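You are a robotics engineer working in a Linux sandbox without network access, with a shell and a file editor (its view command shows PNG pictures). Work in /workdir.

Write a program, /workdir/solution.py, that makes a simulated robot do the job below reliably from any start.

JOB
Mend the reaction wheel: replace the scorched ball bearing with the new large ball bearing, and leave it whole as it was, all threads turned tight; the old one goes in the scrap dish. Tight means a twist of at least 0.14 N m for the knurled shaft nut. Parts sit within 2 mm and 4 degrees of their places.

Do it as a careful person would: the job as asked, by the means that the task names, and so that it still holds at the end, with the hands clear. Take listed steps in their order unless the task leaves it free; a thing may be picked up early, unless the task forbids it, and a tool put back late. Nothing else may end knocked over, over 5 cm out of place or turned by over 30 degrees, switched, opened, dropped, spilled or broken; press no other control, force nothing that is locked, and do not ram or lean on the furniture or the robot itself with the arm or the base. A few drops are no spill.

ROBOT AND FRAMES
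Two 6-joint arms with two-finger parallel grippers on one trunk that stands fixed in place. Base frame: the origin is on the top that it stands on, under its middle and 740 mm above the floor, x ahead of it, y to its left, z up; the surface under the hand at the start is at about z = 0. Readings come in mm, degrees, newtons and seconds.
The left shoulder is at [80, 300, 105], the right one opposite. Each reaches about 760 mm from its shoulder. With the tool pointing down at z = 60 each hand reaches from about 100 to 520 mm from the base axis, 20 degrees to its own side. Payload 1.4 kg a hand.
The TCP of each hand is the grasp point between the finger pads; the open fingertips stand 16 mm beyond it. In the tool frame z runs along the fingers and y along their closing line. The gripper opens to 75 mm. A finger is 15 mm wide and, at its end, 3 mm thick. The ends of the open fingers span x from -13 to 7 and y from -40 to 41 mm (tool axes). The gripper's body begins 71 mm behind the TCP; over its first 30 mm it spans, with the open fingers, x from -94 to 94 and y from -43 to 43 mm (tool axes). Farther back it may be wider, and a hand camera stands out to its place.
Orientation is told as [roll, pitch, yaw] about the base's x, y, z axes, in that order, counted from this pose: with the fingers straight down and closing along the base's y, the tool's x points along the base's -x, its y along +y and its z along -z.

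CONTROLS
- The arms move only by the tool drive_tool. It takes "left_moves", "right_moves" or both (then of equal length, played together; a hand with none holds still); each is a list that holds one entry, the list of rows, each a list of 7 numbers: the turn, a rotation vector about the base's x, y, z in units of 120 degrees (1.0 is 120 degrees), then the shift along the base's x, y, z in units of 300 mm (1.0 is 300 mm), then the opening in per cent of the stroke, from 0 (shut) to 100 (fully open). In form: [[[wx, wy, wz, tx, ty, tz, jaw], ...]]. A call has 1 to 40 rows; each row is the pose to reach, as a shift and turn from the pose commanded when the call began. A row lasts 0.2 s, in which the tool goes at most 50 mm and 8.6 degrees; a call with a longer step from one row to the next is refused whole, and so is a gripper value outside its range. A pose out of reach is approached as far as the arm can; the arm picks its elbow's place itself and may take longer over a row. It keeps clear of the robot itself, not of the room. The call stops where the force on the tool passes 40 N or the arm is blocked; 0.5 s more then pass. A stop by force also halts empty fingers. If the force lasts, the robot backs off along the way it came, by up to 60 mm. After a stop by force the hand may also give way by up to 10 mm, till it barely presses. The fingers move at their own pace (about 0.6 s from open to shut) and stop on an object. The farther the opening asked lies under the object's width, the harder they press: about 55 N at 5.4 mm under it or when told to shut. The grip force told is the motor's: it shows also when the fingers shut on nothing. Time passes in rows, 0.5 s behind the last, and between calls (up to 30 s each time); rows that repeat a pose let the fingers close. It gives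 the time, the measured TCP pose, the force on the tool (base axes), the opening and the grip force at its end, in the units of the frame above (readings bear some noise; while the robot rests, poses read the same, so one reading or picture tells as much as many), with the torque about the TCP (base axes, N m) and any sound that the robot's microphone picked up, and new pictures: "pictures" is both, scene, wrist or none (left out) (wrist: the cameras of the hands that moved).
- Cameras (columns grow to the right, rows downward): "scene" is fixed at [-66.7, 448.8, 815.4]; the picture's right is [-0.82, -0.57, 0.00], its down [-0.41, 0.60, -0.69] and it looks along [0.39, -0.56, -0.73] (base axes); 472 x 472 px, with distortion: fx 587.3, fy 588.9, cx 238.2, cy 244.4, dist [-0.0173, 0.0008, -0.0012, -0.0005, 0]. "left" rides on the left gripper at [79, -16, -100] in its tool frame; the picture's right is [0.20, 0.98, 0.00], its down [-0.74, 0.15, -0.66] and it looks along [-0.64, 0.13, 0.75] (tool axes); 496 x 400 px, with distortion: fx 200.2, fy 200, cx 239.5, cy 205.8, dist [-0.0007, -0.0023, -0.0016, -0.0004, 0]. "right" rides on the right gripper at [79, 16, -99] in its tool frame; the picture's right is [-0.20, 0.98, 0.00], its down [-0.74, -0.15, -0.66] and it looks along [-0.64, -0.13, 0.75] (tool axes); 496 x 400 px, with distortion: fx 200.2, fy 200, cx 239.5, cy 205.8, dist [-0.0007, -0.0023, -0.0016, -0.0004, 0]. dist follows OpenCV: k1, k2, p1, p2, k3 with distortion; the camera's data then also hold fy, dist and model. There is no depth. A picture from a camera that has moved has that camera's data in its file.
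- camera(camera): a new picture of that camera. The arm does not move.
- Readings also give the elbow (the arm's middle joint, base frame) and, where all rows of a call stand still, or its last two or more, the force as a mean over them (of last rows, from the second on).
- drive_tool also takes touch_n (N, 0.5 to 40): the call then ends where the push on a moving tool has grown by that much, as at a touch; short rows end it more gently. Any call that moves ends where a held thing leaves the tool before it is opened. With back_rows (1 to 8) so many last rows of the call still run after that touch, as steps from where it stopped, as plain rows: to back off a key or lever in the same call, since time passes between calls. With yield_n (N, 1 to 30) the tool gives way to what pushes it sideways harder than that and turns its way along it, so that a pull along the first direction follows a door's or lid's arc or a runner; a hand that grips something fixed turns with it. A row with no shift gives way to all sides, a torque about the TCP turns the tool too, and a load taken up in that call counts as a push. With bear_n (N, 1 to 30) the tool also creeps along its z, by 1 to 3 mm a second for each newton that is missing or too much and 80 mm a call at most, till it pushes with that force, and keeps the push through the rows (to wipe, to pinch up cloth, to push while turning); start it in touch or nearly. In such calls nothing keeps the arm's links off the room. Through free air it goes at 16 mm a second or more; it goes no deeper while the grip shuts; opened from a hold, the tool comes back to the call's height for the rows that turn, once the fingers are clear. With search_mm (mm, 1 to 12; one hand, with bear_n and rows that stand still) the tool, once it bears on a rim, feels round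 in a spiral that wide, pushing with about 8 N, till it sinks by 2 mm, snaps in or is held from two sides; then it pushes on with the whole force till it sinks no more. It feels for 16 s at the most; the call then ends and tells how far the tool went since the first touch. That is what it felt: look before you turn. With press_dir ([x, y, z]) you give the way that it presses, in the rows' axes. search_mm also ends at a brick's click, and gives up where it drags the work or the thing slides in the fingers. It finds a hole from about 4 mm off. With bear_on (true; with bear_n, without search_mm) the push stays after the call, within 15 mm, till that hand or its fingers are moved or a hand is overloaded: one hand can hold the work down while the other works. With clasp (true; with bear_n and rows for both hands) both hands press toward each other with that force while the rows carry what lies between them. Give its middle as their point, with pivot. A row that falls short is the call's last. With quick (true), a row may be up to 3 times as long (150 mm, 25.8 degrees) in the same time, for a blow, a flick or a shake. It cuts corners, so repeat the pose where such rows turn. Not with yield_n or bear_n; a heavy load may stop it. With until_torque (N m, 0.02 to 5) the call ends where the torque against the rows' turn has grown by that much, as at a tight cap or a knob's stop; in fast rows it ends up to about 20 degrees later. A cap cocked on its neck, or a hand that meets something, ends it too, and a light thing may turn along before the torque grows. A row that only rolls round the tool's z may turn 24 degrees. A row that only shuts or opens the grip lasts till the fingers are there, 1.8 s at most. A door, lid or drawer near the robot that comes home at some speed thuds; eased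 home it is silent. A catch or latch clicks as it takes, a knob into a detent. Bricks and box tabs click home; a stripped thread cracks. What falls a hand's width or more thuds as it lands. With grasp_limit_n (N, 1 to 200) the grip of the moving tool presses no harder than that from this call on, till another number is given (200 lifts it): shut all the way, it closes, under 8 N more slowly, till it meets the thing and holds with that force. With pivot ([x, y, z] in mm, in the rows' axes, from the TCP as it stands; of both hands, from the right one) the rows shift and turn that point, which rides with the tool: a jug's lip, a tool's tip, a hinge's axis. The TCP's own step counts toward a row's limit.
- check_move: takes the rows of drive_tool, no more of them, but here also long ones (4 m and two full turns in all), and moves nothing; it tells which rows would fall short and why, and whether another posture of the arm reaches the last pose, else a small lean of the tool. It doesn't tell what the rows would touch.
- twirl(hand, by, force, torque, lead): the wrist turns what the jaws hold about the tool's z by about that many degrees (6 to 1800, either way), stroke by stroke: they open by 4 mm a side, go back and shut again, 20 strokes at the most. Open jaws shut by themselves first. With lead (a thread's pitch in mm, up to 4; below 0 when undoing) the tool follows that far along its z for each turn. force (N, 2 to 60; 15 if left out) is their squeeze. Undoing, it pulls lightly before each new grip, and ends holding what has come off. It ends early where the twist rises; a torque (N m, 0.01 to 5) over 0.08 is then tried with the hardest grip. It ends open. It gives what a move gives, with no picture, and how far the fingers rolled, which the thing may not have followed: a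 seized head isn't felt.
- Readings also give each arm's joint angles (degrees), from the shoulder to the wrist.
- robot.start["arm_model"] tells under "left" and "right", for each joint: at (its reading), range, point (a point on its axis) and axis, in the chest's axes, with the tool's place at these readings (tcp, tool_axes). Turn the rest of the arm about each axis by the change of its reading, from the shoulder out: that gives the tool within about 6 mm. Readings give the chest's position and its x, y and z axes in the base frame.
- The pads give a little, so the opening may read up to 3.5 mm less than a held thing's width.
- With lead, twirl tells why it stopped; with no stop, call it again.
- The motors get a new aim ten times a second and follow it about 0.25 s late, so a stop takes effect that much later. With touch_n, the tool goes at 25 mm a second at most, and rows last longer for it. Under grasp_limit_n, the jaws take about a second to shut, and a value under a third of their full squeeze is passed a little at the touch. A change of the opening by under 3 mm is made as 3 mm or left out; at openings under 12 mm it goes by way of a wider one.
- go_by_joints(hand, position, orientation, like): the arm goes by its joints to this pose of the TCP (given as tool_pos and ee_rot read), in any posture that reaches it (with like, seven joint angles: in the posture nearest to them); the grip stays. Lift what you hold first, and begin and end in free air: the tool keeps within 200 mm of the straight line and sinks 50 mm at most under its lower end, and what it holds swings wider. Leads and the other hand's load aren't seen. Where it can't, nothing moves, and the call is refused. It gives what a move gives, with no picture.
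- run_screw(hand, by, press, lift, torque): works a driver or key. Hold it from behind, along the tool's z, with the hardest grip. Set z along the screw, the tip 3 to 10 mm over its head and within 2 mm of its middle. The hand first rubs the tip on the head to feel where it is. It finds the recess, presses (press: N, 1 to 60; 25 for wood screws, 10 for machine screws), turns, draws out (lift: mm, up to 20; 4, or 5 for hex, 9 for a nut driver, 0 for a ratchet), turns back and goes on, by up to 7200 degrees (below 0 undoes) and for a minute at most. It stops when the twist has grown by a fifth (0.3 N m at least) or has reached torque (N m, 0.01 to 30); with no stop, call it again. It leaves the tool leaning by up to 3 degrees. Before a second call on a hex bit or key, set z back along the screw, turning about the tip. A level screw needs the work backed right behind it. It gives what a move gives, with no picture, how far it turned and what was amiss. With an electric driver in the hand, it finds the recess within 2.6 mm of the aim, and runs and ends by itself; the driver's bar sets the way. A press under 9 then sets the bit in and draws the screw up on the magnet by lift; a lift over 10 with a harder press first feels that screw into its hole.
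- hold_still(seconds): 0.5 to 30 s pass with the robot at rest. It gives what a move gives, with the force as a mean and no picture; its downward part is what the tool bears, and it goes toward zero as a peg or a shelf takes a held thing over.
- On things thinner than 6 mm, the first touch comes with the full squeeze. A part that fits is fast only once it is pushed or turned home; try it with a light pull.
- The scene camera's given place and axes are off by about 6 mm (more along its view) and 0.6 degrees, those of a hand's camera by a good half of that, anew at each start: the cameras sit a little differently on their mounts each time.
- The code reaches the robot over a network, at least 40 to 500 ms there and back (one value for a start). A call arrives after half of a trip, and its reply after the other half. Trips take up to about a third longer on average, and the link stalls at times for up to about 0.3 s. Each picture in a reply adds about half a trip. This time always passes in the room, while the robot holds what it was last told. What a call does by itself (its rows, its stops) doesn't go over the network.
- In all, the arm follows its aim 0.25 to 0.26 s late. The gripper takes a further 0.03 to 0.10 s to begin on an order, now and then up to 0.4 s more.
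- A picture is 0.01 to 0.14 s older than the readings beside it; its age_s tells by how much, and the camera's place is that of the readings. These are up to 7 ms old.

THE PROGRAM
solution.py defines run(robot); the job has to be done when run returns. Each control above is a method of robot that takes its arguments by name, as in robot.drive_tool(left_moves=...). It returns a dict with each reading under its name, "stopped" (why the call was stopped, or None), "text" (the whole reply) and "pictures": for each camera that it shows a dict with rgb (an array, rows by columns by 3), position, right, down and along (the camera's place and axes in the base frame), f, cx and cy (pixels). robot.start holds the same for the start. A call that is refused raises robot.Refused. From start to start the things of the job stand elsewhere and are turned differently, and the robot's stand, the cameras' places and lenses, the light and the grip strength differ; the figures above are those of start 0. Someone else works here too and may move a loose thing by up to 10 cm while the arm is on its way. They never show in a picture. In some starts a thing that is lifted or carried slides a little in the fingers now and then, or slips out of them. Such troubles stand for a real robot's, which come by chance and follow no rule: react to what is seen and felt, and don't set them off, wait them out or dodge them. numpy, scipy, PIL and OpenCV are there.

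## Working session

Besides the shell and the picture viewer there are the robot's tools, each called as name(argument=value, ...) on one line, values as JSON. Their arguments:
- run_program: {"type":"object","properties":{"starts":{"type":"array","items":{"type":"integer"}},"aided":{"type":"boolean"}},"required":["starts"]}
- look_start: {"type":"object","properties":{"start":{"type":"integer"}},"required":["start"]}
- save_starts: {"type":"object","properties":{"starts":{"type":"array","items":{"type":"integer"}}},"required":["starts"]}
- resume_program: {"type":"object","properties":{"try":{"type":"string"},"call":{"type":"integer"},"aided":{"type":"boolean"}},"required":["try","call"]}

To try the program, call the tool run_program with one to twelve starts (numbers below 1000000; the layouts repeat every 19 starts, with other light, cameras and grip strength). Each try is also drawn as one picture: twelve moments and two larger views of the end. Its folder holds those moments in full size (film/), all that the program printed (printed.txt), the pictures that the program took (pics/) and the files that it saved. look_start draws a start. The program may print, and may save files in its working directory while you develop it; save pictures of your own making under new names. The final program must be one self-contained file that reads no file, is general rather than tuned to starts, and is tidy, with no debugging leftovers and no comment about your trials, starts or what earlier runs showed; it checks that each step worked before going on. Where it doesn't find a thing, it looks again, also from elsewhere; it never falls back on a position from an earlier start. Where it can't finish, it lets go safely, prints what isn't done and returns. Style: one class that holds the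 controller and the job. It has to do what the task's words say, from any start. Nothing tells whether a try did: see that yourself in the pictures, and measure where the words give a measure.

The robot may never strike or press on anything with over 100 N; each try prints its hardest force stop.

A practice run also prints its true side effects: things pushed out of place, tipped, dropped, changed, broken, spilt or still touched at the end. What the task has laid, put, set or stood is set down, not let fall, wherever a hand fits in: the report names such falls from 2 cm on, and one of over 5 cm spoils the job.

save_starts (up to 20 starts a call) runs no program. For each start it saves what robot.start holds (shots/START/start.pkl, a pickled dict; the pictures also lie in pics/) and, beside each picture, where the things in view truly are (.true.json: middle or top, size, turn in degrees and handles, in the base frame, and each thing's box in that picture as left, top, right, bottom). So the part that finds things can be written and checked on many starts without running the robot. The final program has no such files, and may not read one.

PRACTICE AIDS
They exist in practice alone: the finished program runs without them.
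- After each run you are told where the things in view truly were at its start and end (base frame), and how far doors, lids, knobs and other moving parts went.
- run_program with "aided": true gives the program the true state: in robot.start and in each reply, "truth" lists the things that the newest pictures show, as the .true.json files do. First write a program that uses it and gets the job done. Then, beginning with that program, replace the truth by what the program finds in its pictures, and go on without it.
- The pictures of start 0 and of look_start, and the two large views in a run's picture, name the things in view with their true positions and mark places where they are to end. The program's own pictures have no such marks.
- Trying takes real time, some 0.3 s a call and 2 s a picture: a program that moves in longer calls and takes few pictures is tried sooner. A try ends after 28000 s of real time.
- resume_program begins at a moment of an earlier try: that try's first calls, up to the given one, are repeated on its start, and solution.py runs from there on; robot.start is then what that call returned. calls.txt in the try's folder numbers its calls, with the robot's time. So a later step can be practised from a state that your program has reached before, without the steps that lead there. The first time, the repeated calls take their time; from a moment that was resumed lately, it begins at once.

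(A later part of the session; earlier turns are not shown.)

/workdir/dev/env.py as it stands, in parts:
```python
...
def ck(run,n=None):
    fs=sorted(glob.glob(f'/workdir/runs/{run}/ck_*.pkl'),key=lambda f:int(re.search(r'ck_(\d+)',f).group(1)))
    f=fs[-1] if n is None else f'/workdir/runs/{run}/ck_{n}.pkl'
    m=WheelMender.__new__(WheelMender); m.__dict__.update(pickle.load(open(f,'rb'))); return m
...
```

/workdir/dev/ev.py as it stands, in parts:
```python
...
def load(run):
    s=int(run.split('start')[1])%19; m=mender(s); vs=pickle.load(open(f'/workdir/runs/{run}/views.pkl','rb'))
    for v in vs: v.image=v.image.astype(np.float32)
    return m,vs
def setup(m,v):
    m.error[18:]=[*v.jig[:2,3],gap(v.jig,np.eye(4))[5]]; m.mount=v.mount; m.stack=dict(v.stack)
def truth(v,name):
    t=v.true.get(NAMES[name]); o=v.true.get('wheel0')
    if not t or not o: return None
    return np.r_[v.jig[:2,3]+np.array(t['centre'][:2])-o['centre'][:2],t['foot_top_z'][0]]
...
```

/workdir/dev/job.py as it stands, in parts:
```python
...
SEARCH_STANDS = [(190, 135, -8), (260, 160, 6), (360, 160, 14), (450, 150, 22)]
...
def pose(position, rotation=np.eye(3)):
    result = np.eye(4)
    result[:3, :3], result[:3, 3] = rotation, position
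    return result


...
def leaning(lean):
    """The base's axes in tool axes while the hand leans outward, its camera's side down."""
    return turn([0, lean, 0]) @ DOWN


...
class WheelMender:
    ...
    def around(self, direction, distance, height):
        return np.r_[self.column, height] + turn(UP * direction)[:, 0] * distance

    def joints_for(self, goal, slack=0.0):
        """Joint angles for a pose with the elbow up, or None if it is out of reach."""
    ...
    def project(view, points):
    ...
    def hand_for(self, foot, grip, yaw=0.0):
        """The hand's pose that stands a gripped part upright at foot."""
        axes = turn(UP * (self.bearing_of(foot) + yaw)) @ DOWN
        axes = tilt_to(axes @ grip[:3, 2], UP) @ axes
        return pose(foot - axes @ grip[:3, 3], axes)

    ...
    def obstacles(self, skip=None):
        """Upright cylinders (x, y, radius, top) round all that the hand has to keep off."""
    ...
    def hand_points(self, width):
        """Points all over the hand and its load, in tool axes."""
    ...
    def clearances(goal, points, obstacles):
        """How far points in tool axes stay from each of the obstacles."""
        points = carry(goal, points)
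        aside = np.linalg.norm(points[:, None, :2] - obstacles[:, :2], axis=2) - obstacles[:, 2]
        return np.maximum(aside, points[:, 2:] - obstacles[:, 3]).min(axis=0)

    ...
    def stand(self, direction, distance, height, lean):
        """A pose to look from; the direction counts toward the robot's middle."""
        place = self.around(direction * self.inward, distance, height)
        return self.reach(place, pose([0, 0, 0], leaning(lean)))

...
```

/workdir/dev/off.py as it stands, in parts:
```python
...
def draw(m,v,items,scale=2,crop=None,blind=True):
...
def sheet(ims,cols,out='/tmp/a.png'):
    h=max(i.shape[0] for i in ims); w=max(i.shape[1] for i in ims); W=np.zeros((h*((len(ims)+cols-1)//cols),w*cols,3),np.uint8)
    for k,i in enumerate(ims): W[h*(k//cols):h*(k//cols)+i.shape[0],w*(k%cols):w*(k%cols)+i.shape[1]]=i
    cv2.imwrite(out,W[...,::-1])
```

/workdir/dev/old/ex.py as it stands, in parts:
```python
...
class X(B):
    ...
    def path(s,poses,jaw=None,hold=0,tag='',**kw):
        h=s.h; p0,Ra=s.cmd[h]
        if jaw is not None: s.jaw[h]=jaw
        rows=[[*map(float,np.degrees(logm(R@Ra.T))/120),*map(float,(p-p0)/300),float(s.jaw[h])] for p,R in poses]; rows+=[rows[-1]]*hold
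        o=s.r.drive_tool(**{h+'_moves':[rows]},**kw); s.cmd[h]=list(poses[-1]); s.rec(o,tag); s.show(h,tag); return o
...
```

```bash
cd /workdir/dev; cat p5_back.py p9_main.py; cat env.py off.py ev.py dbg.py mk.py
```

```text
    # ---------------------------------------------------------------- on the shaft

    def over_seat(self, name, height=0.0):
        return self.on_shaft(name, height)[:3, 3]

    def load_height(self):
        return self.load_foot()[2] - PARTS[self.held.name].seat

    @staticmethod
    def clear_height(name):
        """How far over its seat a part has to be to pass over the rest of the wheel."""
        return SHAFT_TIP + (12 if name == 'cover' else 8) - PARTS[name].seat

    def shaft_grip(self, name):
        """The grip with the least lean in which the arm can lift a part clear of the wheel."""
        foot = self.over_seat(name, self.clear_height(name) + 10)
        for lean in range(0, 30, 2):
            if self.joints_for(self.hand_for(foot, self.grip_of(name, lean))) is not None:
                return self.grip_of(name, lean)
        raise RuntimeError('the wheel is out of reach')

    def above_shaft(self, name, grip):
        """Bring the open fingers over a part in the wheel, and look."""
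        part = PARTS[name]
        self.jaw = part.width + 16
        height = max(SHAFT_TIP - part.seat, part.top + self.stack.get(name, 0)) - part.toe + 10
        self.travel(self.over_seat(name, height), grip)
        views = []

        def goal_in(view):
            views.append(view)
            return self.reach(self.over_seat(name, height), grip)

        self.align(goal_in, 3.5)
        return views[-1]

    def grip_on_shaft(self, name):
        grip = self.shaft_grip(name)
        self.above_shaft(name, grip)

        def goal_in(view=None):
            return self.hand_for(self.on_shaft(name)[:3, 3], grip)

        self.go(goal_in(), speed=60, pictures='wrist')
        self.align(goal_in, 1.1)
        self.grasp(name, self.on_shaft(name))

    def slide(self, way):
        """Work the held part up (1) off its fit or down (-1) to its seat, harder while it stays."""
        name, height = self.held.name, self.load_height()
        part, force, step = PARTS[name], 0.0, 14.0
        while way < 0 or height < part.snug:
            target = max(height + way * step, -1)
            goal = self.hand_for(self.over_seat(name, target), self.held.pose)
            unhindered = self.go(goal, push=way * force - part.weight * (way < 0 < force),
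                                 speed=45, free=False, may_stop=force > 20)
            before, height = height, self.load_height()
            if height < part.snug:
                self.stack[name] = max(height, 0)
            if way * (height - before) > 4.5:
                step = 12
            elif force > 30 or not unhindered:
                break
            elif force and name not in self.stack:
                raise RuntimeError('the %s does not go on the shaft' % name)
            else:
                force, step = force + 6.7, 4
        else:
            return True
        self.go(self.hand_for(self.over_seat(name, height), self.held.pose), free=False)
        return False

    def pull_off(self, name):
        self.grip_on_shaft(name)
        if not self.slide(1):
            raise RuntimeError('the %s does not come off' % name)
        del self.stack[name]
        if name == 'flywheel':
            self.stack.pop('small bearing', None)
        self.go(self.reach(self.over_seat(name, self.clear_height(name)), self.held.pose), speed=70,
                free=False)

    def take(self, name):
        """Get a part into the hand from wherever it is."""
        if self.held:
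            return
        if name not in self.stack:
            self.fetch(name)
        elif name == 'nut':
            self.unscrew_nut()
        else:
            self.pull_off(name)

    def park(self, name):
        """Get a part out of the wheel and onto the table."""
        if not self.held and name not in self.stack:
            if name not in self.places:
                self.search(name)
            if not self.on_jig(self.places[name][:3, 3], PARTS[name].radius):
                return
        self.take(name)
        self.set_down()

    def check_shaft(self, view, name):
        """Note whether a view shows a part on the shaft, and tell whether it is home."""
        height = self.shaft_height(view, name)
        self.stack.pop(name, None)
        if height is not None:
            self.stack[name] = max(height, 0)
        return height is not None and height < HOME

    def press_on(self, name):
        """Put a part on the shaft and push it home, until it is seen there."""
        part = PARTS[name]
        if name in self.stack:
            self.grip_on_shaft(name)
        else:
            self.take(name)
            self.travel(self.over_seat(name, self.clear_height(name)), self.held.pose)
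            for gate in part.gates:
                def goal_in(view):
                    self.gauge(view, (0.8, 0.8, 0.8))
                    return self.reach(self.over_seat(name, gate), self.held.pose)

                if gate != part.gates[0]:
                    self.go(self.reach(self.over_seat(name, gate), self.held.pose), speed=50,
                            pictures='wrist')
                self.align(goal_in, 0.9 if gate == part.gates[-1] else 1.6, 2.5)
        self.slide(-1)
        self.release()
        if not self.check_shaft(self.above_shaft(name, self.shaft_grip(name)), name):
            raise RuntimeError('the %s is not home' % name)
        self.stack[name] = 0.0

    def see_to(self, name):
        """Fit a part that should have come back with another one, unless it is seen at home."""
        if self.held or not self.check_shaft(self.above_shaft(name, self.shaft_grip(name)), name):
            self.press_on(name)

    # ---------------------------------------------------------------- the nut

    def grip_nut(self, yaw, squeeze):
        """Open the fingers, roll them to yaw round the nut, measure its height and shut them."""
        grip, self.held = self.grip_of('nut'), None

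        def goal_in(view=None):
            height = view and self.nut_height(view, self.stack['nut'])
            if height is not None:
                self.stack['nut'] = height
            return self.hand_for(self.on_shaft('nut')[:3, 3] + UP * 0.5, grip, yaw)

        self.go(goal_in(), jaw=44, spin=110, quick=True, pictures='wrist')
        self.align(goal_in, 1.3, 1.2, 3)
        self.grasp('nut', self.on_shaft('nut'), squeeze)

    def roll_nut(self, height, yaw, spin=110, **options):
        goal = self.hand_for(self.over_seat('nut', height), self.held.pose, yaw)
        return self.go(goal, spin=spin, quick=True, free=False, **options)

    def unscrew_nut(self):
        """Undo the nut stroke by stroke, until a light pull takes it off."""
        self.above_shaft('nut', self.grip_of('nut'))
        for _ in range(18):
            self.grip_nut(-STROKE, 200)
            self.stack['nut'] += PITCH * STROKE / 180
            height = self.stack['nut']
            self.roll_nut(height, STROKE)
            if height > PARTS['nut'].snug - 0.7:
                before = self.load_height()
                self.roll_nut(height + 2, STROKE, push=6)
                if self.load_height() > before + 3.2:
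                    del self.stack['nut']
                    self.roll_nut(22, STROKE)
                    self.roll_nut(22, 0)
                    return
                self.roll_nut(height, STROKE)
        raise RuntimeError('the nut does not come off')

    def start_nut(self):
        """Set the held nut on the shaft's tip, trying until its hole slips over it."""
        nut = PARTS['nut']

        def centre(view, height):
            hole = self.nut_hole(view, pose(np.r_[self.load_foot()[:2], height]))
            if hole is not None:
                foot = hole - nut.top * (view.tool @ self.held.pose)[:3, 2]
                self.held.pose[:3, 3] = carry(np.linalg.inv(view.tool), foot)

        def goal_in(view):
            centre(view, self.load_foot()[2])
            return self.hand_for(self.over_seat('nut', nut.gates[0]), self.held.pose)

        self.travel(self.over_seat('nut', 18), self.held.pose)
        for _ in range(7):
            self.align(goal_in, 0.7, 1.8)
            self.roll_nut(nut.snug - 1, 0, speed=20, push=-2.5, pictures='wrist')
            view = self.look()
            height = self.nut_height(view, nut.snug)
            if (height is not None and height < nut.snug + 1.6
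                    and self.load_foot()[2] < SHAFT_TIP):
                centre(view, nut.seat + height)
                self.stack['nut'] = height
                return
            centre(view, SHAFT_TIP + 0.2)
            self.roll_nut(nut.gates[0] + 1, 0, pictures='wrist')
        raise RuntimeError('the nut does not go on the shaft')

    def meets_seat(self, swing):
        """Turn the nut on slowly by at most that angle; tell whether its seat stopped the hand."""
        yaw = max(self.yaw_of(self.held.pose) - swing, -STROKE)
        return not self.roll_nut(self.stack['nut'], yaw, min(swing / 2, 30), until_torque=TIGHT,
                                 may_stop=True)

    def screw_on(self, name):
        """Run the nut down until its seat has stopped the hand twice, and see it there."""
        if name not in self.stack:
            self.take(name)
            self.start_nut()
        else:
            self.above_shaft(name, self.grip_of(name))
        lead = PITCH * STROKE / 180
        for count in range(20):
            if not self.held:
                self.grip_nut(STROKE, NUT_SQUEEZE)
            height = max(self.stack[name], 0)
            if count >= 5 and height > PARTS[name].snug - 1:
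                self.release(16)
                self.park(name)
                self.forget(name)
                raise RuntimeError('the nut does not take the thread')
            self.stack[name] = max(height - lead, 0)
            if height > lead + 0.6:
                self.roll_nut(height - lead, -STROKE,
                              push=-2.5 * (height > PARTS[name].snug - 1.2))
            elif self.meets_seat(360 * height / PITCH + 110) and self.meets_seat(20):
                self.release(16)
                height = self.nut_height(self.look(), 0)
                if height is not None and height < 0.6:
                    self.rise(30)
                    return
            self.held = None
        raise RuntimeError('the nut does not get tight')

    # ---------------------------------------------------------------- the job

    def recover(self, name):
        """After a setback: empty the hand, and find out whether the part is in the wheel."""
        if self.held and name not in self.stack:
            if self.blocked and not self.on_jig(self.load_foot(), 0):
                self.snags.append(self.load_foot())
            self.rise(max(self.clear_height(name) - self.load_height(), 0))
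            self.set_down()
            return
        self.held = None
        self.set_jaw(min(max(self.width, PARTS[name].width) + 14, 75))
        self.rise(max(140 - self.tool[2, 3], 0))
        if name not in self.places:
            self.travel(self.over_seat('cover', 50), self.shaft_grip('cover'))
            self.check_shaft(self.look(), name)

    def persist(self, action, name):
        for attempt in range(ATTEMPTS):
            try:
                if attempt:
                    self.recover(name)
                return action(name)
            except SETBACKS as error:
                if attempt == ATTEMPTS - 1:
                    raise
                print('Trying again, as %s.' % error)

    def withdraw(self):
        """Put down or let go of what is held, and lift the hand clear."""
        if self.held and self.held.name not in self.stack:
            self.rise(max(self.clear_height(self.held.name) - self.load_height(), 0))
            self.set_down()
        self.held = None
        self.set_jaw(75)
        self.rise(max(165 - self.tool[2, 3], 0))

    def steps(self):
        plan = [('take the cover off', self.park, 'cover'),
                ('take the nut off', self.park, 'nut'),
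                ('take the flywheel off', self.park, 'flywheel'),
                ('scrap the old bearing', self.scrap, 'old bearing'),
                ('fit the new bearing', self.press_on, 'new bearing'),
                ('fit the flywheel', self.press_on, 'flywheel'),
                ('fit the small bearing', self.see_to, 'small bearing'),
                ('tighten the nut', self.screw_on, 'nut'),
                ('fit the cover', self.press_on, 'cover'),
                ('see that the old bearing is still in the dish', self.scrap, 'old bearing')]
        return [('find the things', self.survey)] + [
            (text, partial(self.persist, action, name)) for text, action, name in plan]

    def work(self):
        steps = self.steps()
        try:
            while steps:
                steps[0][1]()
                del steps[0]
            print('The wheel is mended.')
        except SETBACKS as error:
            print('Stopped, as %s. Not done: %s.' % (error, ', '.join(text for text, _ in steps)))
        try:
            self.withdraw()
        except SETBACKS as error:
            print('The hand is not clear, as %s.' % error)


def run(robot):
    WheelMender(robot).work()
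import sys,glob,re; sys.path.insert(0,'/workdir/dev')
from off import *
def ck(run,n=None):
    fs=sorted(glob.glob(f'/workdir/runs/{run}/ck_*.pkl'),key=lambda f:int(re.search(r'ck_(\d+)',f).group(1)))
    f=fs[-1] if n is None else f'/workdir/runs/{run}/ck_{n}.pkl'
    m=WheelMender.__new__(WheelMender); m.__dict__.update(pickle.load(open(f,'rb'))); return m
if __name__=='__main__':
    m=ck('031_start29')
    for yaw in (0,45,90):
        for lean in (-35,-20,0,12,25,35,45,55):
            ok=[d for d in range(60,760,10) if m.joints_for(m.hand_for(m.around(-40,d,0),m.grip_of('new bearing',lean),yaw)) is not None]
            ok2=[d for d in range(60,760,10) if m.joints_for(m.hand_for(m.around(-40,d,45),m.grip_of('new bearing',lean),yaw)) is not None]
            print('yaw',yaw,'lean',lean,ok[:1],ok[-1:],'raised',ok2[:1],ok2[-1:])
    for run,rel in (('031_start29',(154,-151)),('031_start27',(-149,-307)),('031_start37',(-144,16))):
        m=ck(run); p=m.jig[:3,3]+[*rel,10]; ob=m.obstacles(); pts=m.hand_points(75)
        print(run,'dist',np.linalg.norm(p[:2]-m.column).round())
        for yaw in (-60,0,60):
            for h in (35,95):
                for lean in (38,12,-15):
                    g=m.hand_for(p+UP*h,pose(UP*16,leaning(lean)),yaw); c=m.clearances(g,pts,ob)
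                    print('  ',yaw,h,lean,'clear',c.min().round(),ob[c.argmin()].round(),'joints',m.joints_for(g) is not None)
import sys,pickle,types,copy; sys.path.insert(0,'/workdir/dev')
import build; open('/workdir/dev/job.py','w').write(build.source())
from job import *
np.set_printoptions(precision=2,suppress=True,linewidth=200)
def mender(s=0):
    st=pickle.load(open(f'/workdir/shots/{s}/start.pkl','rb'))
    return WheelMender(types.SimpleNamespace(start=st,Refused=ValueError))
def feed(m,o):
    m.now.update(o); m.now['pictures']=dict(o['pictures']); m.read_joints(); return m.snap()
def draw(m,v,items,scale=2,crop=None,blind=True):
    im=(np.clip(v.image*.6,0,1)**(1/2.2)*255).astype(np.uint8)
    if blind: im[(v.blind>0)&(cv2.erode(v.blind,np.ones((3,3)))==0)]=(0,200,200)
    im=cv2.resize(im,None,fx=scale,fy=scale,interpolation=cv2.INTER_CUBIC)
    for T,o in items:
        P,u,n=m.trace(v,T,o if callable(o) else (lambda e:m.part_outline(o,e)))
        for a,b in zip(u,n):
            a=(a+.5)*scale-.5; cv2.line(im,tuple(a.round().astype(int).tolist()),tuple((a+4*b).round().astype(int).tolist()),(0,255,0),1); cv2.circle(im,tuple(a.round().astype(int).tolist()),1,(255,0,0),-1)
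    if crop is not None:
        c,h=crop; c=((m.project(v,c)+.5)*scale).astype(int); im=np.pad(im,((h,h),(h,h),(0,0)))[max(c[1],0):max(c[1],0)+2*h,max(c[0],0):max(c[0],0)+2*h]
    return im[::-1,::-1]
def sheet(ims,cols,out='/tmp/a.png'):
    h=max(i.shape[0] for i in ims); w=max(i.shape[1] for i in ims); W=np.zeros((h*((len(ims)+cols-1)//cols),w*cols,3),np.uint8)
    for k,i in enumerate(ims): W[h*(k//cols):h*(k//cols)+i.shape[0],w*(k%cols):w*(k%cols)+i.shape[1]]=i
    cv2.imwrite(out,W[...,::-1])
"""detector evaluation on saved views: python3 dev/ev.py RUN... """
import sys,time; sys.path.insert(0,'/workdir/dev')
from off import *
NAMES={'cover':'wheel cover','nut':'knurled shaft nut','flywheel':'flywheel','small bearing':'small ball bearing','old bearing':'scorched ball bearing','new bearing':'large ball bearing','dish':'scrap dish'}
def load(run):
    s=int(run.split('start')[1])%19; m=mender(s); vs=pickle.load(open(f'/workdir/runs/{run}/views.pkl','rb'))
    for v in vs: v.image=v.image.astype(np.float32)
    return m,vs
def setup(m,v):
    m.error[18:]=[*v.jig[:2,3],gap(v.jig,np.eye(4))[5]]; m.mount=v.mount; m.stack=dict(v.stack)
def truth(v,name):
    t=v.true.get(NAMES[name]); o=v.true.get('wheel0')
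    if not t or not o: return None
    return np.r_[v.jig[:2,3]+np.array(t['centre'][:2])-o['centre'][:2],t['foot_top_z'][0]]
if __name__=='__main__':
  for run in sys.argv[1:]:
    m,vs=load(run); print(run,len(vs),list(vs[-1].true))
    for k,v in enumerate(vs):
        setup(m,v)
        out=[]
        for name in ['cover','nut','flywheel','small bearing','old bearing','new bearing']:
            t=truth(v,name)
            for f in m.sightings(v,name):
                e=np.linalg.norm(f.pose[:2,3]-t[:2]) if t is not None else 999
                if f.good or e<20: out.append(f"{name[:7]}:{'T' if e<20 else 'F!'}{'' if e<20 else np.round(f.pose[:2,3]-v.jig[:2,3])} {f.count}/{f.share:.2f} d{np.linalg.norm(f.pose[:3,3]-v.eye):.0f} z{f.pose[2,3]:.0f}")
        print(k,v.n,' | '.join(out))
"""development wrapper: logging, checkpoints, resuming"""
import sys,pickle,types,os,traceback,copy,json
import numpy as np
np.set_printoptions(precision=2,suppress=True,linewidth=220)
def f(a,n=1): return '['+' '.join(f'{x:.{n}f}' for x in np.ravel(a))+']'
NAMES={'cover':'wheel cover','nut':'knurled shaft nut','flywheel':'flywheel','small bearing':'small ball bearing','old bearing':'scorched ball bearing','new bearing':'large ball bearing','dish':'scrap dish'}
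def make(G,resume=None,stop=None,extra=None,DROP=None):
    W=G['WheelMender']; gap=G['gap']
    class Dev(W):
        n=0
        def __init__(s,robot):
            s.views=[]; s.true={}
            if resume:
                s.__dict__.update(pickle.load(open(f'/workdir/runs/{resume[0]}/ck_{resume[1]}.pkl','rb'))); s.robot=robot; s.now['pictures']={}; s.map_wall()
            else: W.__init__(s,robot); s.note_true(robot.start)
        def note_true(s,o):
            for t in o.get('truth',[]) or []:
                if 'centre' in t: s.true[t['name']]=t
        opening=False; dropped=0; rng=None
        def drive(s,aims,*a,**k):
            h=s.held
            if DROP and h and h.name not in s.stack and s.jaw==0 and s.dropped<DROP.get('max',4):
                if s.rng is None: s.rng=np.random.default_rng(int(abs(s.robot.start['left_tool_pos'][2])*1000+abs(s.robot.start['right_tool_pos'][0])*10+s.robot.start['pictures']['scene']['rgb'].sum()%9973 if 'scene' in s.robot.start.get('pictures',{}) else 0)+DROP.get('salt',0))
                if not hasattr(h,'fuse'): h.fuse=int(s.rng.integers(2,DROP.get('rows',36))) if s.rng.random()<DROP.get(h.name.split()[0],0) else 10**9
                if h.fuse<min(len(aims),38):
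                    s.opening=True; s.dropped+=1; h.fuse,n=10**9,h.fuse
                    k.pop('pictures',None); W.drive(s,(aims+aims[-1:]*2)[:n+2],*a,**k); s.opening=False
                    print('## drop',h.name,'at',f(s.rel(s.tool@h.pose),0),'call',s.n)
                    s.call('hold_still',seconds=0.5)
                    return W.drive(s,[s.aim]*4)
                h.fuse-=len(aims)
            return W.drive(s,aims,*a,**k)
        def inspect(s,name,point):
            n=s.n; r=W.inspect(s,name,point); t=s.true.get(NAMES[name]); o=s.true.get('wheel0'); T=s.places.get(name)
            est='-' if T is None else f(G['carry'](T,[0,0,G['PARTS'][name].top/2])-s.jig[:3,3],0)+' tilt %.0f'%G['angle'](T[:3,2],G['UP'])
            print('## inspect',name,f'{n}-{s.n}','at',f((point-s.jig[:3,3])[:2],0),'est',est,'true',t and o and f(np.array(t['centre'])-[*o['centre'][:2],0],0)+' tilt %.0f'%t['tilt']); return r
        def hold_for(s,name,T):
            y,g=W.hold_for(s,name,T); print(('## ' if abs(s.lean_in(g))>1 else '   ')+'hold',name,'yaw %.0f lean %.0f'%(y,s.lean_in(g))); return y,g
        def call(s,control,**k):
            if s.opening and control=='drive_tool':
                for row in k[s.hand+'_moves'][0][-2:]: row[6]=(G['PARTS'][s.held.name].width+5)/.75
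            o=W.call(s,control,**k); s.n+=1; s.note_true(o)
            ex=[l for l in o['text'].split('\n') if not l.startswith(('left_','right_','clock','chest','left joints','right joints','truth','{','picture','every row','left hand would','right hand would'))and l.strip()]
            ex=[l[:160] for l in ex if 'png' not in l]
            if ex or o['stopped']: print('   !!',s.n,o['stopped'],ex)
            return o
        def rel(s,T): return (np.linalg.inv(s.jig)@T)[:3,3]
        def go(s,*goals,**k):
            mot=lambda T:s.solve(T,s.q,s.chain)[0]
            a0=mot(s.aim); m0=mot(s.read_pose(s.hand)); q0=s.q; t0=s.now['clock']; b0,l0=s.bias.copy(),s.lag.copy()
            r=W.go(s,*goals,**k); o=s.now
            open('joints.txt','a').write(json.dumps(dict(n=s.n,dt=o['clock']-t0,a0=list(a0),m0=list(m0),a1=list(mot(s.aim)),m1=list(mot(s.read_pose(s.hand))),want=list(s.solve(goals[-1],s.q)[0]),q0=list(q0),q1=list(s.q),free=k.get('free',True),force=s.force[2],bias=list(b0),lag=list(l0),ok=bool(r)))+'\n')
            print(f" {s.n} t{o['clock']:.0f} go",f(s.rel(goals[-1])),'miss',f(gap(goals[-1],s.tool)),'F',f(o[s.hand+'_contact_force']),'Tz %.2f w %.1f'%(o[s.hand+'_ft_torque'][2],s.width),{a:b for a,b in k.items() if a in('push','jaw')} or '')
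            return r
        def set_jaw(s,w,**k):
            T=s.tool; r=W.set_jaw(s,w,**k); print(f" {s.n} jaw",w,'->',s.width,s.now[s.hand+'_grip_force'],'moved',f(gap(s.tool,T))); return r
        def register(s,v,*a):
            T=np.linalg.inv(s.jig)@s.true_chain(v.q)[0]; r=W.register(s,v,*a)
            print('     reg',r,f(gap(np.linalg.inv(s.jig)@v.tool,T),2) if r else '')
            d=copy.copy(v); d.image=v.image.astype(np.float16); d.held=copy.deepcopy(v.held); d.jig=s.jig; d.n=s.n; d.mount=s.mount.copy(); d.true=copy.deepcopy(s.true); d.stack=dict(s.stack); s.views.append(d)
            return r
        def fit_part(s,v,name,T,*a,**k):
            r=W.fit_part(s,v,name,T,*a,**k); z=r.pose[:3,2]
            if a[0]==(5,6,10): return r
            print('     fit',name,r.count,'%.2f'%r.share,'at',f(s.rel(r.pose),2),'tilt',f(np.degrees(z[:2])),'moved',f(gap(r.pose,T)[:5]),'sd',f(np.sqrt(np.diag(r.doubt))[:5],2)); return r
        def nut_height(s,v,g):
            r=W.nut_height(s,v,g); print('     nut height',r and round(r,2),'guess %.2f'%g); return r
        def shaft_height(s,v,n):
            r=W.shaft_height(s,v,n); print('     shaft height',n,r and round(r,2)); return r
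        def see_dish(s,v):
            r=W.see_dish(s,v); print('     dish',r and (r.count,round(r.share,2),f(s.rel(r.pose)),round(gap(r.pose,np.eye(4))[5]))); return r
        def recover(s,n):
            s.check('recover'); W.recover(s,n); s.check('recovered')
        def truths(s):
            o=s.true.get('wheel0') or s.true.get('wheel cover')
            if o:
                s.true.setdefault('wheel0',o)
                print('   TRUTH',' | '.join(f"{n[:9]} {f(np.array(t['centre'][:2])-o['centre'][:2],0)} z{t['foot_top_z'][0]:.0f} tilt{t['tilt']}" for n,t in s.true.items() if n[:4] not in('leaf','whee','meta','wris') or n=='wheel cover'))
        def check(s,name):
            d={k:v for k,v in s.__dict__.items() if k not in('robot','views')}; d['now']={k:v for k,v in s.now.items() if k!='pictures'}
            pickle.dump(d,open(f'ck_{s.n}.pkl','wb')); print(f"== {name}: checkpoint {s.n} t={s.now['clock']:.0f} bias",f(s.bias,2),'lag',f(s.lag,2),'err',f(s.error[:6]),'jig',f(s.error[18:]),{k:f(s.rel(v)[:2],0) for k,v in s.places.items()}); s.truths()
        def steps(s):
            out=[]; on=not resume; 
            def wrap(i,name,fn):
                def g():
                    s.stage=i; s.check(name); fn()
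                return name,g
            for i,(name,fn) in enumerate(W.steps(s)):
                if name==stop: break
                if not resume or i>=s.stage: out.append(wrap(i,name,fn))
            s.last_stage=i+(name!=stop)
            return out
    def run(robot):
        out=sys.stdout; sys.stdout=open('log.txt','w')
        try: run2(robot)
        finally:
            sys.stdout.close(); sys.stdout=out; L=open('log.txt').read().split('\n')
            keep=[]
            for i,l in enumerate(L):
                if l.startswith(('Trying','Stopped','The ','Traceback','##')) or 'Error' in l: keep.append(l[:200])
                if l.startswith('== recover:') and not DROP: keep+=[l[:36],L[i+1][:260]]
            print('\n'.join(keep[:40]+[l[:260] for l in L[-2:-1]]))
    def run2(robot):
        m=Dev(robot)
        try:
            if extra is None or not getattr(extra,'only',0): m.work(); m.stage=m.last_stage
            if extra: m.check('extra'); extra(m)
            m.check('end')
        except Exception: traceback.print_exc(file=sys.stdout); m.check('failed')
        finally: pickle.dump(m.views,open('views.pkl','wb'))
    return run
"""python3 dev/mk.py [resume=RUN:CALL] [stop=NAME] [extra=FILE] [final]"""
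import sys; sys.path.insert(0,'/workdir/dev')
import build
a=dict(x.split('=') if '=' in x else (x,1) for x in sys.argv[1:]); src=build.source()
if 'final' not in a:
    r=a.get('resume'); r=r and (r.split(':')[0],int(r.split(':')[1]))
    src+='\n\nextra=None\n'+(open(a['extra']).read() if 'extra' in a else '')+f"\nimport sys; sys.path.insert(0,'/workdir/dev')\nimport dbg\nrun=dbg.make(globals(),{r!r},{a.get('stop')!r},extra,{eval('dict('+a['drop'].replace(':','=')+')') if 'drop' in a else None!r})\n"
open('/workdir/solution.py','w').write(src); compile(src,'s','exec')
```

```bash
cd /workdir; ls runs/034_start56 runs/034_start56/* | head -60; cut -c1-200 runs/034_start56/log.txt | head -120
```

```text
runs/034_start56/calls.txt
runs/034_start56/ck_0.pkl
runs/034_start56/ck_52.pkl
runs/034_start56/film.png
runs/034_start56/joints.txt
runs/034_start56/log.txt
runs/034_start56/printed.txt
runs/034_start56/solution.py
runs/034_start56/views.pkl

runs/034_start56:
calls.txt
ck_0.pkl
ck_52.pkl
film
film.png
joints.txt
log.txt
pics
printed.txt
solution.py
views.pkl

runs/034_start56/film:
00_0s.png
01_6s.png
02_21s.png
03_28s.png
04_44s.png
05_49s.png
06_61s.png
07_70s.png
08_85s.png
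09_93s.png
10_105s.png
11_106s.png

runs/034_start56/pics:
000_left.json
000_left.png
000_right.json
000_right.png
000_scene.json
000_scene.png
002_left.json
002_left.png
004_left.json
004_left.png
005_left.json
005_left.png
006_left.json
006_left.png
008_left.json
008_left.png
011_left.json
011_left.png
013_left.json
013_left.png
016_left.json
016_left.png
== find the things: checkpoint 0 t=0 bias [0.00 0.00 0.00 0.00 0.00 0.00] lag [0.45 0.70 0.60 0.30 0.50 0.65] err [0.0 0.0 0.0 0.0 0.0 0.0] jig [0.0 0.0 0.0] {}
   TRUTH large bal [-144 16] z0 tilt0 | wheel cov [0 0] z18 tilt0 | scrap dis [6 -187] z0 tilt0
 1 t3 go [211.9 -468.7 185.0] miss [-1.3 1.0 -1.8 0.4 0.4 -0.3] F [0.3 1.4 -0.2] Tz 0.01 w 75.0 
 2 t6 go [241.0 396.2 200.0] miss [1.7 0.1 1.0 0.0 -0.4 0.1] F [0.4 -0.7 0.7] Tz 0.00 w 75.0 {'jaw': 75}
 3 t8 go [265.0 300.0 200.0] miss [-0.7 1.9 0.9 0.7 -0.4 0.7] F [-1.2 0.7 -0.7] Tz -0.03 w 75.0 {'jaw': 75}
 4 t10 go [237.5 197.5 200.0] miss [-0.2 0.5 0.6 0.1 0.1 0.0] F [-1.4 1.3 -1.5] Tz -0.03 w 75.0 {'jaw': 75}
 5 t12 go [177.6 132.1 200.0] miss [0.7 -0.2 0.7 -0.1 -0.0 0.1] F [0.1 1.0 -2.7] Tz -0.07 w 75.0 {'jaw': 75}
 6 t13 go [95.6 98.1 200.0] miss [-1.2 -0.1 -0.3 -0.1 -0.0 -0.4] F [-0.7 0.6 -0.5] Tz 0.03 w 75.0 {'jaw': 75}
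     reg True [-15.49 -1.33 5.51 0.18 -4.26 -0.86]
     reg False 
     reg True [1.38 3.85 1.51 -0.49 -0.33 -0.27]
     reg True [-0.49 0.21 -2.76 0.23 -0.23 0.23]
     reg True [-0.61 0.55 0.62 0.06 0.22 -0.47]
     dish None
     dish None
     dish (109, np.float64(0.99), '[4.5 -188.1 -2.5]', 4)
     dish (105, np.float64(0.95), '[4.3 -188.7 -0.9]', 4)
     dish (109, np.float64(0.99), '[5.5 -188.0 -0.2]', 4)
     fit new bearing 10 0.17 at [210.48 84.48 -0.60] tilt [-0.0 0.0] moved [5.5 -8.9 -0.6 -0.0 -0.0] sd [2.63 0.65 1.84 0.30 0.30]
 8 t25 go [-0.2 6.8 119.5] miss [0.5 -1.0 0.0 -0.5 -0.0 -0.5] F [0.6 0.0 0.7] Tz 0.03 w 75.0 
     reg True [-0.10 1.44 0.50 -0.79 -0.47 0.36]
 10 t28 go [-5.6 4.9 119.5] miss [0.6 0.9 -2.8 0.3 0.6 0.0] F [2.2 -0.4 0.4] Tz -0.02 w 75.0 
     reg True [-1.22 -0.06 -0.41 0.14 -0.23 0.30]
 12 t32 go [-5.6 -1.8 119.5] miss [-1.7 1.1 0.6 0.2 -0.1 -0.0] F [-1.7 1.0 -1.9] Tz -0.05 w 75.0 
     reg True [1.15 0.97 0.76 -0.25 0.45 -0.15]
## inspect new bearing 6-12 at [0 2] est - true [-144 16 5] tilt 0
 14 t36 go [13.3 19.3 160.0] miss [0.0 -0.2 -0.3 0.1 0.0 0.0] F [1.2 -0.7 -0.1] Tz 0.01 w 75.0 
     reg True [0.41 -0.94 -0.47 0.01 -0.29 -0.04]
 16 t38 go [-26.9 -46.1 160.0] miss [2.5 -0.0 -1.6 0.2 -0.2 0.6] F [-1.5 2.1 -1.1] Tz -0.04 w 75.0 
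     reg True [0.19 -0.02 -0.67 0.13 -0.04 -0.12]
 18 t40 go [32.7 93.6 160.0] miss [-1.3 -0.6 1.6 -0.5 -0.0 -0.8] F [-1.9 -1.3 -1.8] Tz -0.01 w 75.0 
     reg True [-0.41 0.13 1.15 -0.26 0.16 0.28]
 20 t44 go [-84.4 -97.1 160.0] miss [0.6 1.3 -0.2 0.4 -0.3 0.2] F [-0.3 2.1 -0.5] Tz 0.03 w 75.0 
     reg True [-0.08 0.36 -0.93 0.23 -0.14 -0.22]
 22 t46 go [49.6 -110.8 160.0] miss [-0.6 -0.7 -1.5 0.1 0.2 -0.1] F [0.6 -1.4 0.6] Tz 0.03 w 75.0 
     reg True [-0.25 0.23 -0.09 0.15 0.13 0.06]
 24 t49 go [29.5 170.3 160.0] miss [-0.1 -0.4 1.1 -0.4 -0.1 -0.2] F [-2.0 -0.4 -0.3] Tz 0.06 w 75.0 
     reg True [0.45 -0.41 0.48 -0.19 -0.06 0.03]
 26 t54 go [-154.6 -128.8 160.0] miss [0.3 0.6 0.2 -0.0 -0.1 0.0] F [0.8 0.1 -0.8] Tz 0.06 w 75.0 
     reg True [-0.04 0.77 0.60 0.10 -0.14 -0.15]
 28 t56 go [-30.4 -181.2 160.0] miss [0.1 -1.1 -1.2 0.1 0.1 0.1] F [-1.8 2.5 -0.9] Tz -0.03 w 75.0 
     reg True [0.11 -0.16 -0.05 0.05 -0.01 0.19]
 30 t61 go [4.6 242.6 160.0] miss [-1.2 -0.7 0.4 -0.2 -0.1 0.0] F [-0.6 -0.9 -1.1] Tz 0.03 w 75.0 
     reg False 
 32 t65 go [118.3 -169.1 150.0] miss [-0.7 -2.0 -1.7 -0.3 0.1 -0.4] F [0.2 1.5 -0.2] Tz 0.04 w 75.0 
     reg False 
 34 t70 go [-90.6 255.2 135.0] miss [0.6 0.1 1.6 0.3 -0.0 0.2] F [-1.7 -1.6 -0.7] Tz 0.04 w 75.0 
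     reg True [-0.07 -0.38 0.10 -0.07 -0.18 -0.38]
 36 t77 go [-127.1 -225.1 160.0] miss [0.4 -0.9 -0.6 0.0 -0.0 -0.2] F [-0.7 2.3 -0.7] Tz 0.03 w 75.0 
     reg False 
 38 t79 go [18.7 -256.9 150.0] miss [-0.0 1.2 -1.8 0.2 0.3 -0.1] F [0.7 -1.2 1.0] Tz 0.02 w 75.0 
     reg False 
 40 t85 go [-41.0 304.6 160.0] miss [-0.2 -0.4 1.5 0.2 -0.1 -0.0] F [0.6 0.7 -0.3] Tz -0.02 w 75.0 
     reg False 
 42 t87 go [93.0 289.3 160.0] miss [0.0 0.1 -0.7 0.0 0.4 0.4] F [-1.3 -0.1 -0.2] Tz 0.00 w 75.0 
     reg False 
 44 t93 go [-102.5 -311.7 150.0] miss [0.1 0.8 -0.8 0.1 0.2 -0.3] F [-0.8 3.6 -0.5] Tz 0.02 w 75.0 
     reg False 
 46 t100 go [29.9 375.1 160.0] miss [0.1 0.2 0.1 0.2 -0.0 0.2] F [-1.8 -2.3 -1.7] Tz -0.02 w 75.0 
     reg False 
 48 t102 go [172.6 331.4 150.0] miss [0.6 1.1 -0.8 0.1 -0.1 0.0] F [-4.9 -1.8 -3.0] Tz 0.02 w 75.0 
     reg False 
 50 t104 go [93.7 438.5 150.0] miss [0.3 1.5 -0.2 -0.0 -0.0 0.2] F [-2.0 -2.0 -1.6] Tz -0.02 w 75.0 
     reg False 
Stopped, as the new bearing was not found. Not done: find the things, take the cover off, take the nut off, take the flywheel off, scrap the old bearing, fit the new bearing, fit the flywheel, fit the
 51 jaw 75 -> 75.0 0.0 moved [-0.4 0.3 -0.1 0.0 -0.0 0.1]
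 52 t105 go [93.0 437.4 165.0] miss [-1.0 -1.0 0.4 -0.3 0.3 -0.0] F [-2.0 -3.3 -2.6] Tz 0.03 w 75.0 
== end: checkpoint 52 t=105 bias [-0.07 0.26 -0.14 -0.16 0.01 -0.02] lag [0.45 0.53 0.55 0.25 0.44 0.47] err [-0.5 -0.4 -0.6 -3.1 1.3 -0.7] jig [287.8 183.4 1.2] {'dish': '[7 -186]'}
   TRUTH large bal [-144 16] z0 tilt0 | wheel cov [0 0] z18 tilt0 | scrap dis [6 -187] z0 tilt0
```

```bash
cd /workdir/dev; cat > /tmp/t1.py <<'E'
import sys; sys.path.insert(0,'/workdir/dev')
from ev import *
m,vs=load('034_start56')
ims=[]
for k,v in enumerate(vs[:5]):
    setup(m,v); t=truth(v,'new bearing')
    ims.append(draw(m,v,[(pose(t),'new bearing')],1))
    print(k,t,m.project(v,t), v.eye)
ims.append(cv2.imread('/workdir/runs/034_start56/pics/000_scene.png')[...,::-1][36:436])
sheet(ims,3)
E
python3 /tmp/t1.py
```

```text
0 [139.35 205.04   0.  ] [211.98 -91.63] [144.99 231.1  283.64]
1 [139.35 205.04   0.  ] [  18.23 -568.75] [161.93 335.74 284.02]
2 [143.64 201.44   0.  ] [ 134.58 -217.37] [172.95 283.97 285.47]
3 [144.22 201.4    0.  ] [275.78 -52.16] [109.03 198.   281.9 ]
4 [144.42 201.23   0.  ] [342.31 -62.4 ] [ 63.02 185.89 283.97]
```

View /tmp/a.png

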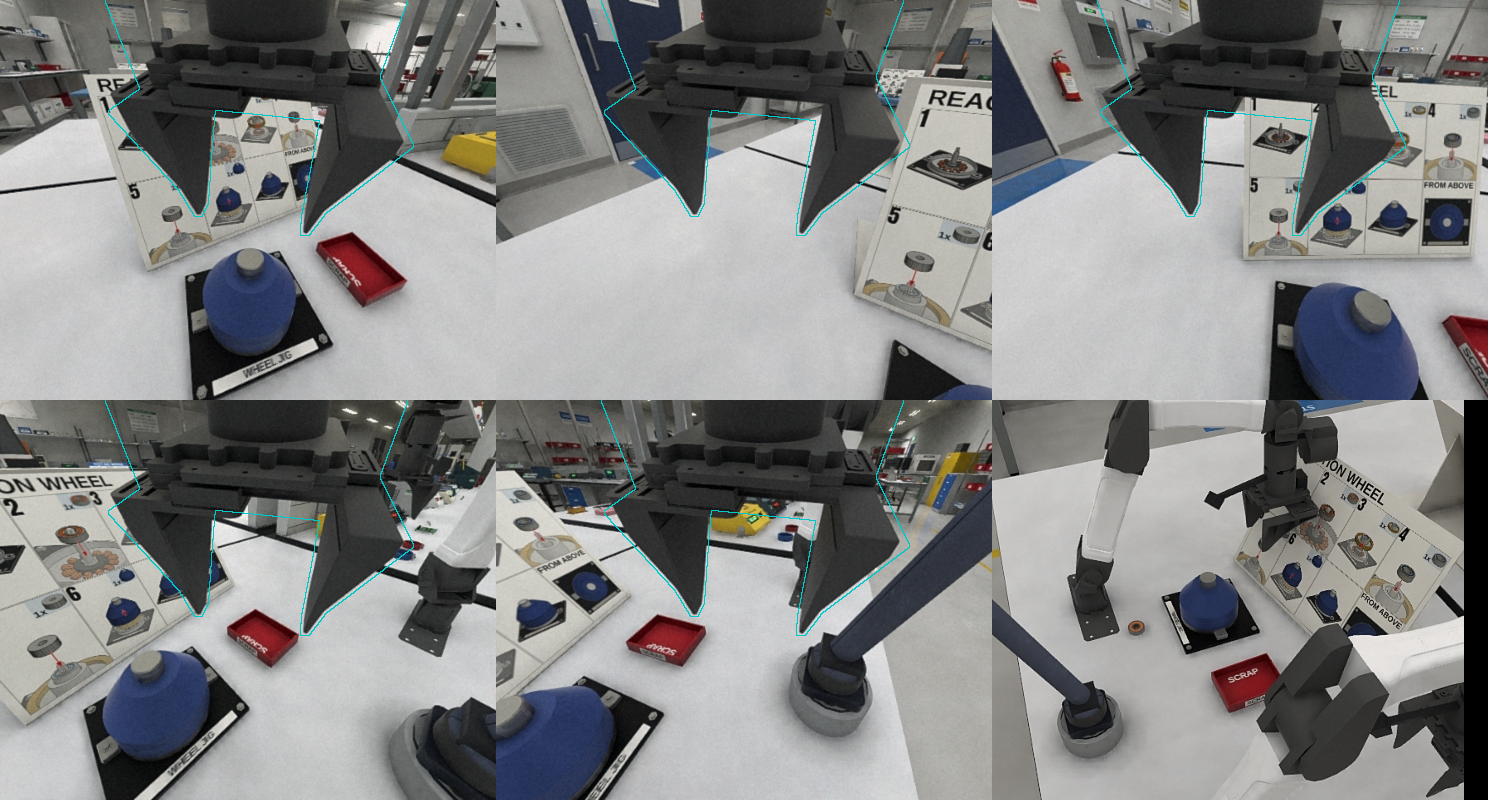

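```bash
cd /workdir/dev; grep -n "check_move" ../runs/034_start56/calls.txt | wc -l; grep "!!" ../runs/034_start56/log.txt | head; cat > /tmp/t2.py <<'E'
import sys; sys.path.insert(0,'/workdir/dev')
from env import *
m=ck('034_start56',52)
print(m.limits, m.column)
ob=m.obstacles(); pts=m.hand_points(75)
for d in range(-46,91,17):
    s=m.stand(d,*SEARCH_STANDS[0]); c=m.clearances(s,pts,ob); print(d,s[:3,3],c.min(),ob[c.argmin()],m.joints_for(s))
for dist in (170,190,220,250,280):
  for h in (135,160,200):
    for lean in (-45,-35,-25,-15,-8):
        g=m.hand_for(m.around(0,dist,h),pose([0,0,0],leaning(lean)))
        q=m.joints_for(g)
        if q is not None:
            print(dist,h,lean,m.clearances(g,pts,ob[:4]).min().round(),q)
E
python3 /tmp/t2.py
```

```text
22
[[-145.5  170.5]
 [ -85.5  115.5]
 [   4.5  172.5]
 [ -85.5   85.5]
 [   4.5  175.5]
 [-115.5  115.5]] [ 60. 300.]
-46 [191.99 436.67 135.  ] 31.51936419458613 [ 60. 300.  62. 900.] [-45.96  -2.55 107.17  85.48  88.32   0.41]
-29 [226.18 392.11 135.  ] 31.519364194586117 [ 60. 300.  62. 900.] [-28.96  -2.55 107.17  85.48  88.32   0.41]
-12 [245.85 339.5  135.  ] 31.51936419458616 [ 60. 300.  62. 900.] [-11.96  -2.55 107.17  85.48  88.32   0.41]
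5 [249.28 283.44 135.  ] 31.519364194586117 [ 60. 300.  62. 900.] [  5.04  -2.55 107.17  85.48  88.32   0.41]
22 [236.16 228.82 135.  ] 31.51936419458613 [ 60. 300.  62. 900.] [ 22.04  -2.55 107.17  85.48  88.32   0.41]
39 [207.66 180.43 135.  ] 30.673075251486352 [287.76 183.37  15.   104.  ] [ 39.04  -2.55 107.17  85.48  88.32   0.41]
56 [166.25 142.48 135.  ] 31.519364194586146 [ 60. 300.  62. 900.] [ 56.04  -2.55 107.17  85.48  88.32   0.41]
73 [115.55 118.3  135.  ] 31.519364194586103 [ 60. 300.  62. 900.] [ 73.04  -2.55 107.17  85.48  88.32   0.41]
90 [ 60. 110. 135.] -19.556290925560013 [  0.   0.  28. 900.] [ 90.04  -2.55 107.17  85.48  88.32   0.41]
```

```bash
cd /workdir/dev; mkdir -p bak7; cp p*.py dbg.py bak7/; cat ed.py; grep -n "def search" p*.py; grep -n "def find_jig" p*.py; grep -n "def persist" p*.py; for r in 031_start25 031_start27 034_start47; do echo $r; ls ../runs/$r | grep ck_ | tr '\n' ' '; grep -E "^(Trying|Stopped|##|== rec)" ../runs/$r/log.txt | cut -c1-170 | head -14; done
```

```text
def sub(p,*pairs):
    p='/workdir/dev/'+p; s=open(p).read()
    for a,b in zip(pairs[::2],pairs[1::2]):
        assert s.count(a)==1,(p,a,s.count(a)); s=s.replace(a,b)
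    open(p,'w').write(s)
def cut(p,start,end,new):
    p='/workdir/dev/'+p; s=open(p).read(); assert s.count(start)==1,(start,s.count(start))
    a=s.index(start); b=s.index(end,a+1) if end else len(s); open(p,'w').write(s[:a]+new+s[b:])
p4_job.py:117:    def search(self, name):
p2_eye.py:406:    def find_jig(self, view):
p9_main.py:19:    def persist(self, action, name):
031_start25
ck_0.pkl ck_103.pkl ck_127.pkl ck_130.pkl ck_145.pkl ck_148.pkl ck_18.pkl ck_212.pkl ck_215.pkl ck_279.pkl ck_282.pkl ck_346.pkl ck_349.pkl ck_413.pkl ck_416.pkl ck_482.pkl ck_6.pkl ck_60.pkl ck_72.pkl ck_75.pkl ck_88.pkl ## drop flywheel at [4 2 110] call 70
Trying again, as the flywheel slipped out of the fingers.
== recover: checkpoint 72 t=167 bias [0.11 -0.22 -0.08 -0.26 -0.02 0.19] lag [0.36 0.64 0.76 0.42 0.35 0.36] err [0.4 0.0 -0.2 1.5 0.8 1.8] jig [264.1 78.1 -0.4] {'dish':
== recovered: checkpoint 75 t=170 bias [0.22 -0.10 -0.14 -0.22 0.05 0.19] lag [0.42 0.57 0.73 0.40 0.31 0.36] err [0.4 0.0 -0.2 1.5 0.8 1.8] jig [264.3 78.3 -0.4] {'dish'
## hold new bearing yaw 105 lean -15
## drop new bearing at [-92 -175 78] call 125
Trying again, as the new bearing slipped out of the fingers.
== recover: checkpoint 127 t=259 bias [0.20 0.19 -0.32 -0.20 0.17 0.01] lag [0.36 0.95 1.03 0.57 0.29 0.34] err [0.5 0.0 -0.2 1.5 0.8 1.8] jig [263.7 77.6 -0.4] {'dish': 
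== recovered: checkpoint 130 t=264 bias [0.18 0.05 -0.18 -0.31 0.15 0.17] lag [0.37 1.03 1.12 0.51 0.30 0.33] err [0.5 0.1 -0.2 1.5 0.8 1.9] jig [263.8 77.8 -0.4] {'dish'
## inspect new bearing 130-136 at [-93 -176] est [-97 -169 6] tilt 1 true [-94 -168 5] tilt 0
## drop new bearing at [2 -1 83] call 143
Trying again, as the new bearing slipped out of the fingers.
== recover: checkpoint 145 t=299 bias [0.09 0.02 -0.36 -0.39 0.21 0.16] lag [0.32 1.01 0.93 0.55 0.33 0.33] err [0.5 0.1 -0.2 1.5 0.8 1.8] jig [263.8 78.0 -0.4] {'dish': 
== recovered: checkpoint 148 t=303 bias [0.09 0.13 -0.21 -0.27 0.22 0.16] lag [0.32 0.95 1.01 0.48 0.33 0.33] err [0.5 0.1 -0.2 1.5 0.8 1.8] jig [263.9 78.1 -0.4] {'dish'
031_start27
ck_0.pkl ck_117.pkl ck_126.pkl ck_129.pkl ck_142.pkl ck_143.pkl ck_152.pkl ck_155.pkl ck_20.pkl ck_217.pkl ck_220.pkl ck_282.pkl ck_285.pkl ck_347.pkl ck_350.pkl ck_412.pkl ck_415.pkl ck_477.pkl ck_480.pkl ck_544.pkl ck_6.pkl ck_67.pkl ck_82.pkl ck_96.pkl ## drop flywheel at [13 345 14] call 78
## hold new bearing yaw 0 lean 5
## drop flywheel at [-1 -0 84] call 124
Trying again, as the flywheel slipped out of the fingers.
== recover: checkpoint 126 t=269 bias [0.06 -0.10 -0.02 -0.13 -0.15 -0.02] lag [0.34 0.72 0.77 0.58 0.25 0.53] err [-0.1 0.2 -0.2 0.5 -2.1 1.4] jig [268.2 73.7 -0.3] {'di
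== recovered: checkpoint 129 t=272 bias [0.02 0.01 -0.16 0.04 -0.04 -0.04] lag [0.31 0.66 0.70 0.49 0.31 0.52] err [-0.1 0.2 -0.3 0.5 -2.1 1.4] jig [268.2 73.7 -0.3] {'di
## drop nut at [-2 -9 91] call 150
Trying again, as the nut slipped out of the fingers.
== recover: checkpoint 152 t=308 bias [0.02 0.04 -0.05 -0.06 0.09 -0.01] lag [0.31 0.56 0.78 0.53 0.39 0.56] err [-0.2 0.3 -0.3 0.5 -2.1 1.4] jig [268.2 73.8 -0.3] {'dish
== recovered: checkpoint 155 t=312 bias [-0.02 0.03 -0.21 0.07 0.05 -0.05] lag [0.33 0.57 0.68 0.46 0.36 0.54] err [-0.2 0.3 -0.3 0.5 -2.1 1.4] jig [268.2 73.7 -0.4] {'di
## inspect nut 155-161 at [-2 -9] est - true [-149 -307 14] tilt 90
## inspect nut 163-163 at [-160 -297] est - true [-149 -307 14] tilt 90
Trying again, as the nut was not found.
== recover: checkpoint 217 t=421 bias [-0.07 0.18 -0.08 0.07 -0.03 -0.08] lag [0.37 0.56 0.63 0.51 0.37 0.51] err [-0.2 0.4 -0.2 0.3 -2.1 1.5] jig [268.4 73.6 -0.2] {'dis
034_start47
ck_0.pkl ck_100.pkl ck_1088.pkl ck_1090.pkl ck_114.pkl ck_1274.pkl ck_1276.pkl ck_136.pkl ck_1462.pkl ck_159.pkl ck_160.pkl ck_17.pkl ck_20.pkl ck_26.pkl ck_344.pkl ck_346.pkl ck_530.pkl ck_532.pkl ck_6.pkl ck_70.pkl ck_716.pkl ck_718.pkl ck_73.pkl ck_87.pkl ck_902.pkl ck_904.pkl Trying again, as the cover slipped out of the fingers.
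== recover: checkpoint 17 t=41 bias [-0.04 -0.20 0.03 -0.28 0.02 0.02] lag [0.38 0.51 0.58 0.47 0.41 0.52] err [0.1 -0.2 -0.5 -0.8 -0.8 -2.8] jig [175.8 79.8 0.2] {'dish'
== recovered: checkpoint 20 t=47 bias [-0.00 -0.04 -0.06 -0.10 0.13 0.08] lag [0.41 0.60 0.64 0.37 0.35 0.48] err [0.1 -0.1 -0.5 -0.8 -0.8 -2.8] jig [176.1 79.9 0.3] {'di
## inspect cover 20-26 at [137 174] est [116 205 44] tilt 2 true [113 205 43] tilt 0
Trying again, as the nut slipped out of the fingers.
== recover: checkpoint 70 t=184 bias [0.24 -0.03 -0.01 -0.23 -0.11 -0.17] lag [0.26 0.45 0.51 0.37 0.39 0.61] err [-0.2 0.3 -0.8 -0.6 -1.3 -3.5] jig [176.4 78.8 -0.1] {'d
== recovered: checkpoint 73 t=189 bias [0.11 -0.16 -0.05 -0.23 0.02 -0.01] lag [0.33 0.53 0.49 0.37 0.32 0.51] err [-0.2 0.4 -0.9 -0.6 -1.3 -3.5] jig [176.5 78.9 -0.1] {'
## inspect nut 73-79 at [-30 -120] est - true [-142 -141 7] tilt 180
## inspect nut 81-87 at [-141 -139] est [-144 -142 9] tilt 178 true [-142 -141 7] tilt 180
Trying again, as the nut is out of reach.
== recover: checkpoint 344 t=382 bias [0.06 -0.21 -0.10 -0.11 -0.02 0.10] lag [0.33 0.55 0.51 0.32 0.53 0.40] err [-0.3 0.5 -0.7 -0.7 -1.3 -3.6] jig [175.4 79.0 -0.2] {'d
== recovered: checkpoint 346 t=459 bias [0.06 -0.21 -0.10 -0.11 -0.02 0.10] lag [0.33 0.55 0.51 0.32 0.53 0.40] err [-0.3 0.5 -0.7 -0.7 -1.3 -3.6] jig [175.4 79.0 -0.2] {
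Trying again, as the nut is out of reach.
== recover: checkpoint 530 t=459 bias [0.06 -0.21 -0.10 -0.11 -0.02 0.10] lag [0.33 0.55 0.51 0.32 0.53 0.40] err [-0.3 0.5 -0.7 -0.7 -1.3 -3.6] jig [175.4 79.0 -0.2] {'d
```

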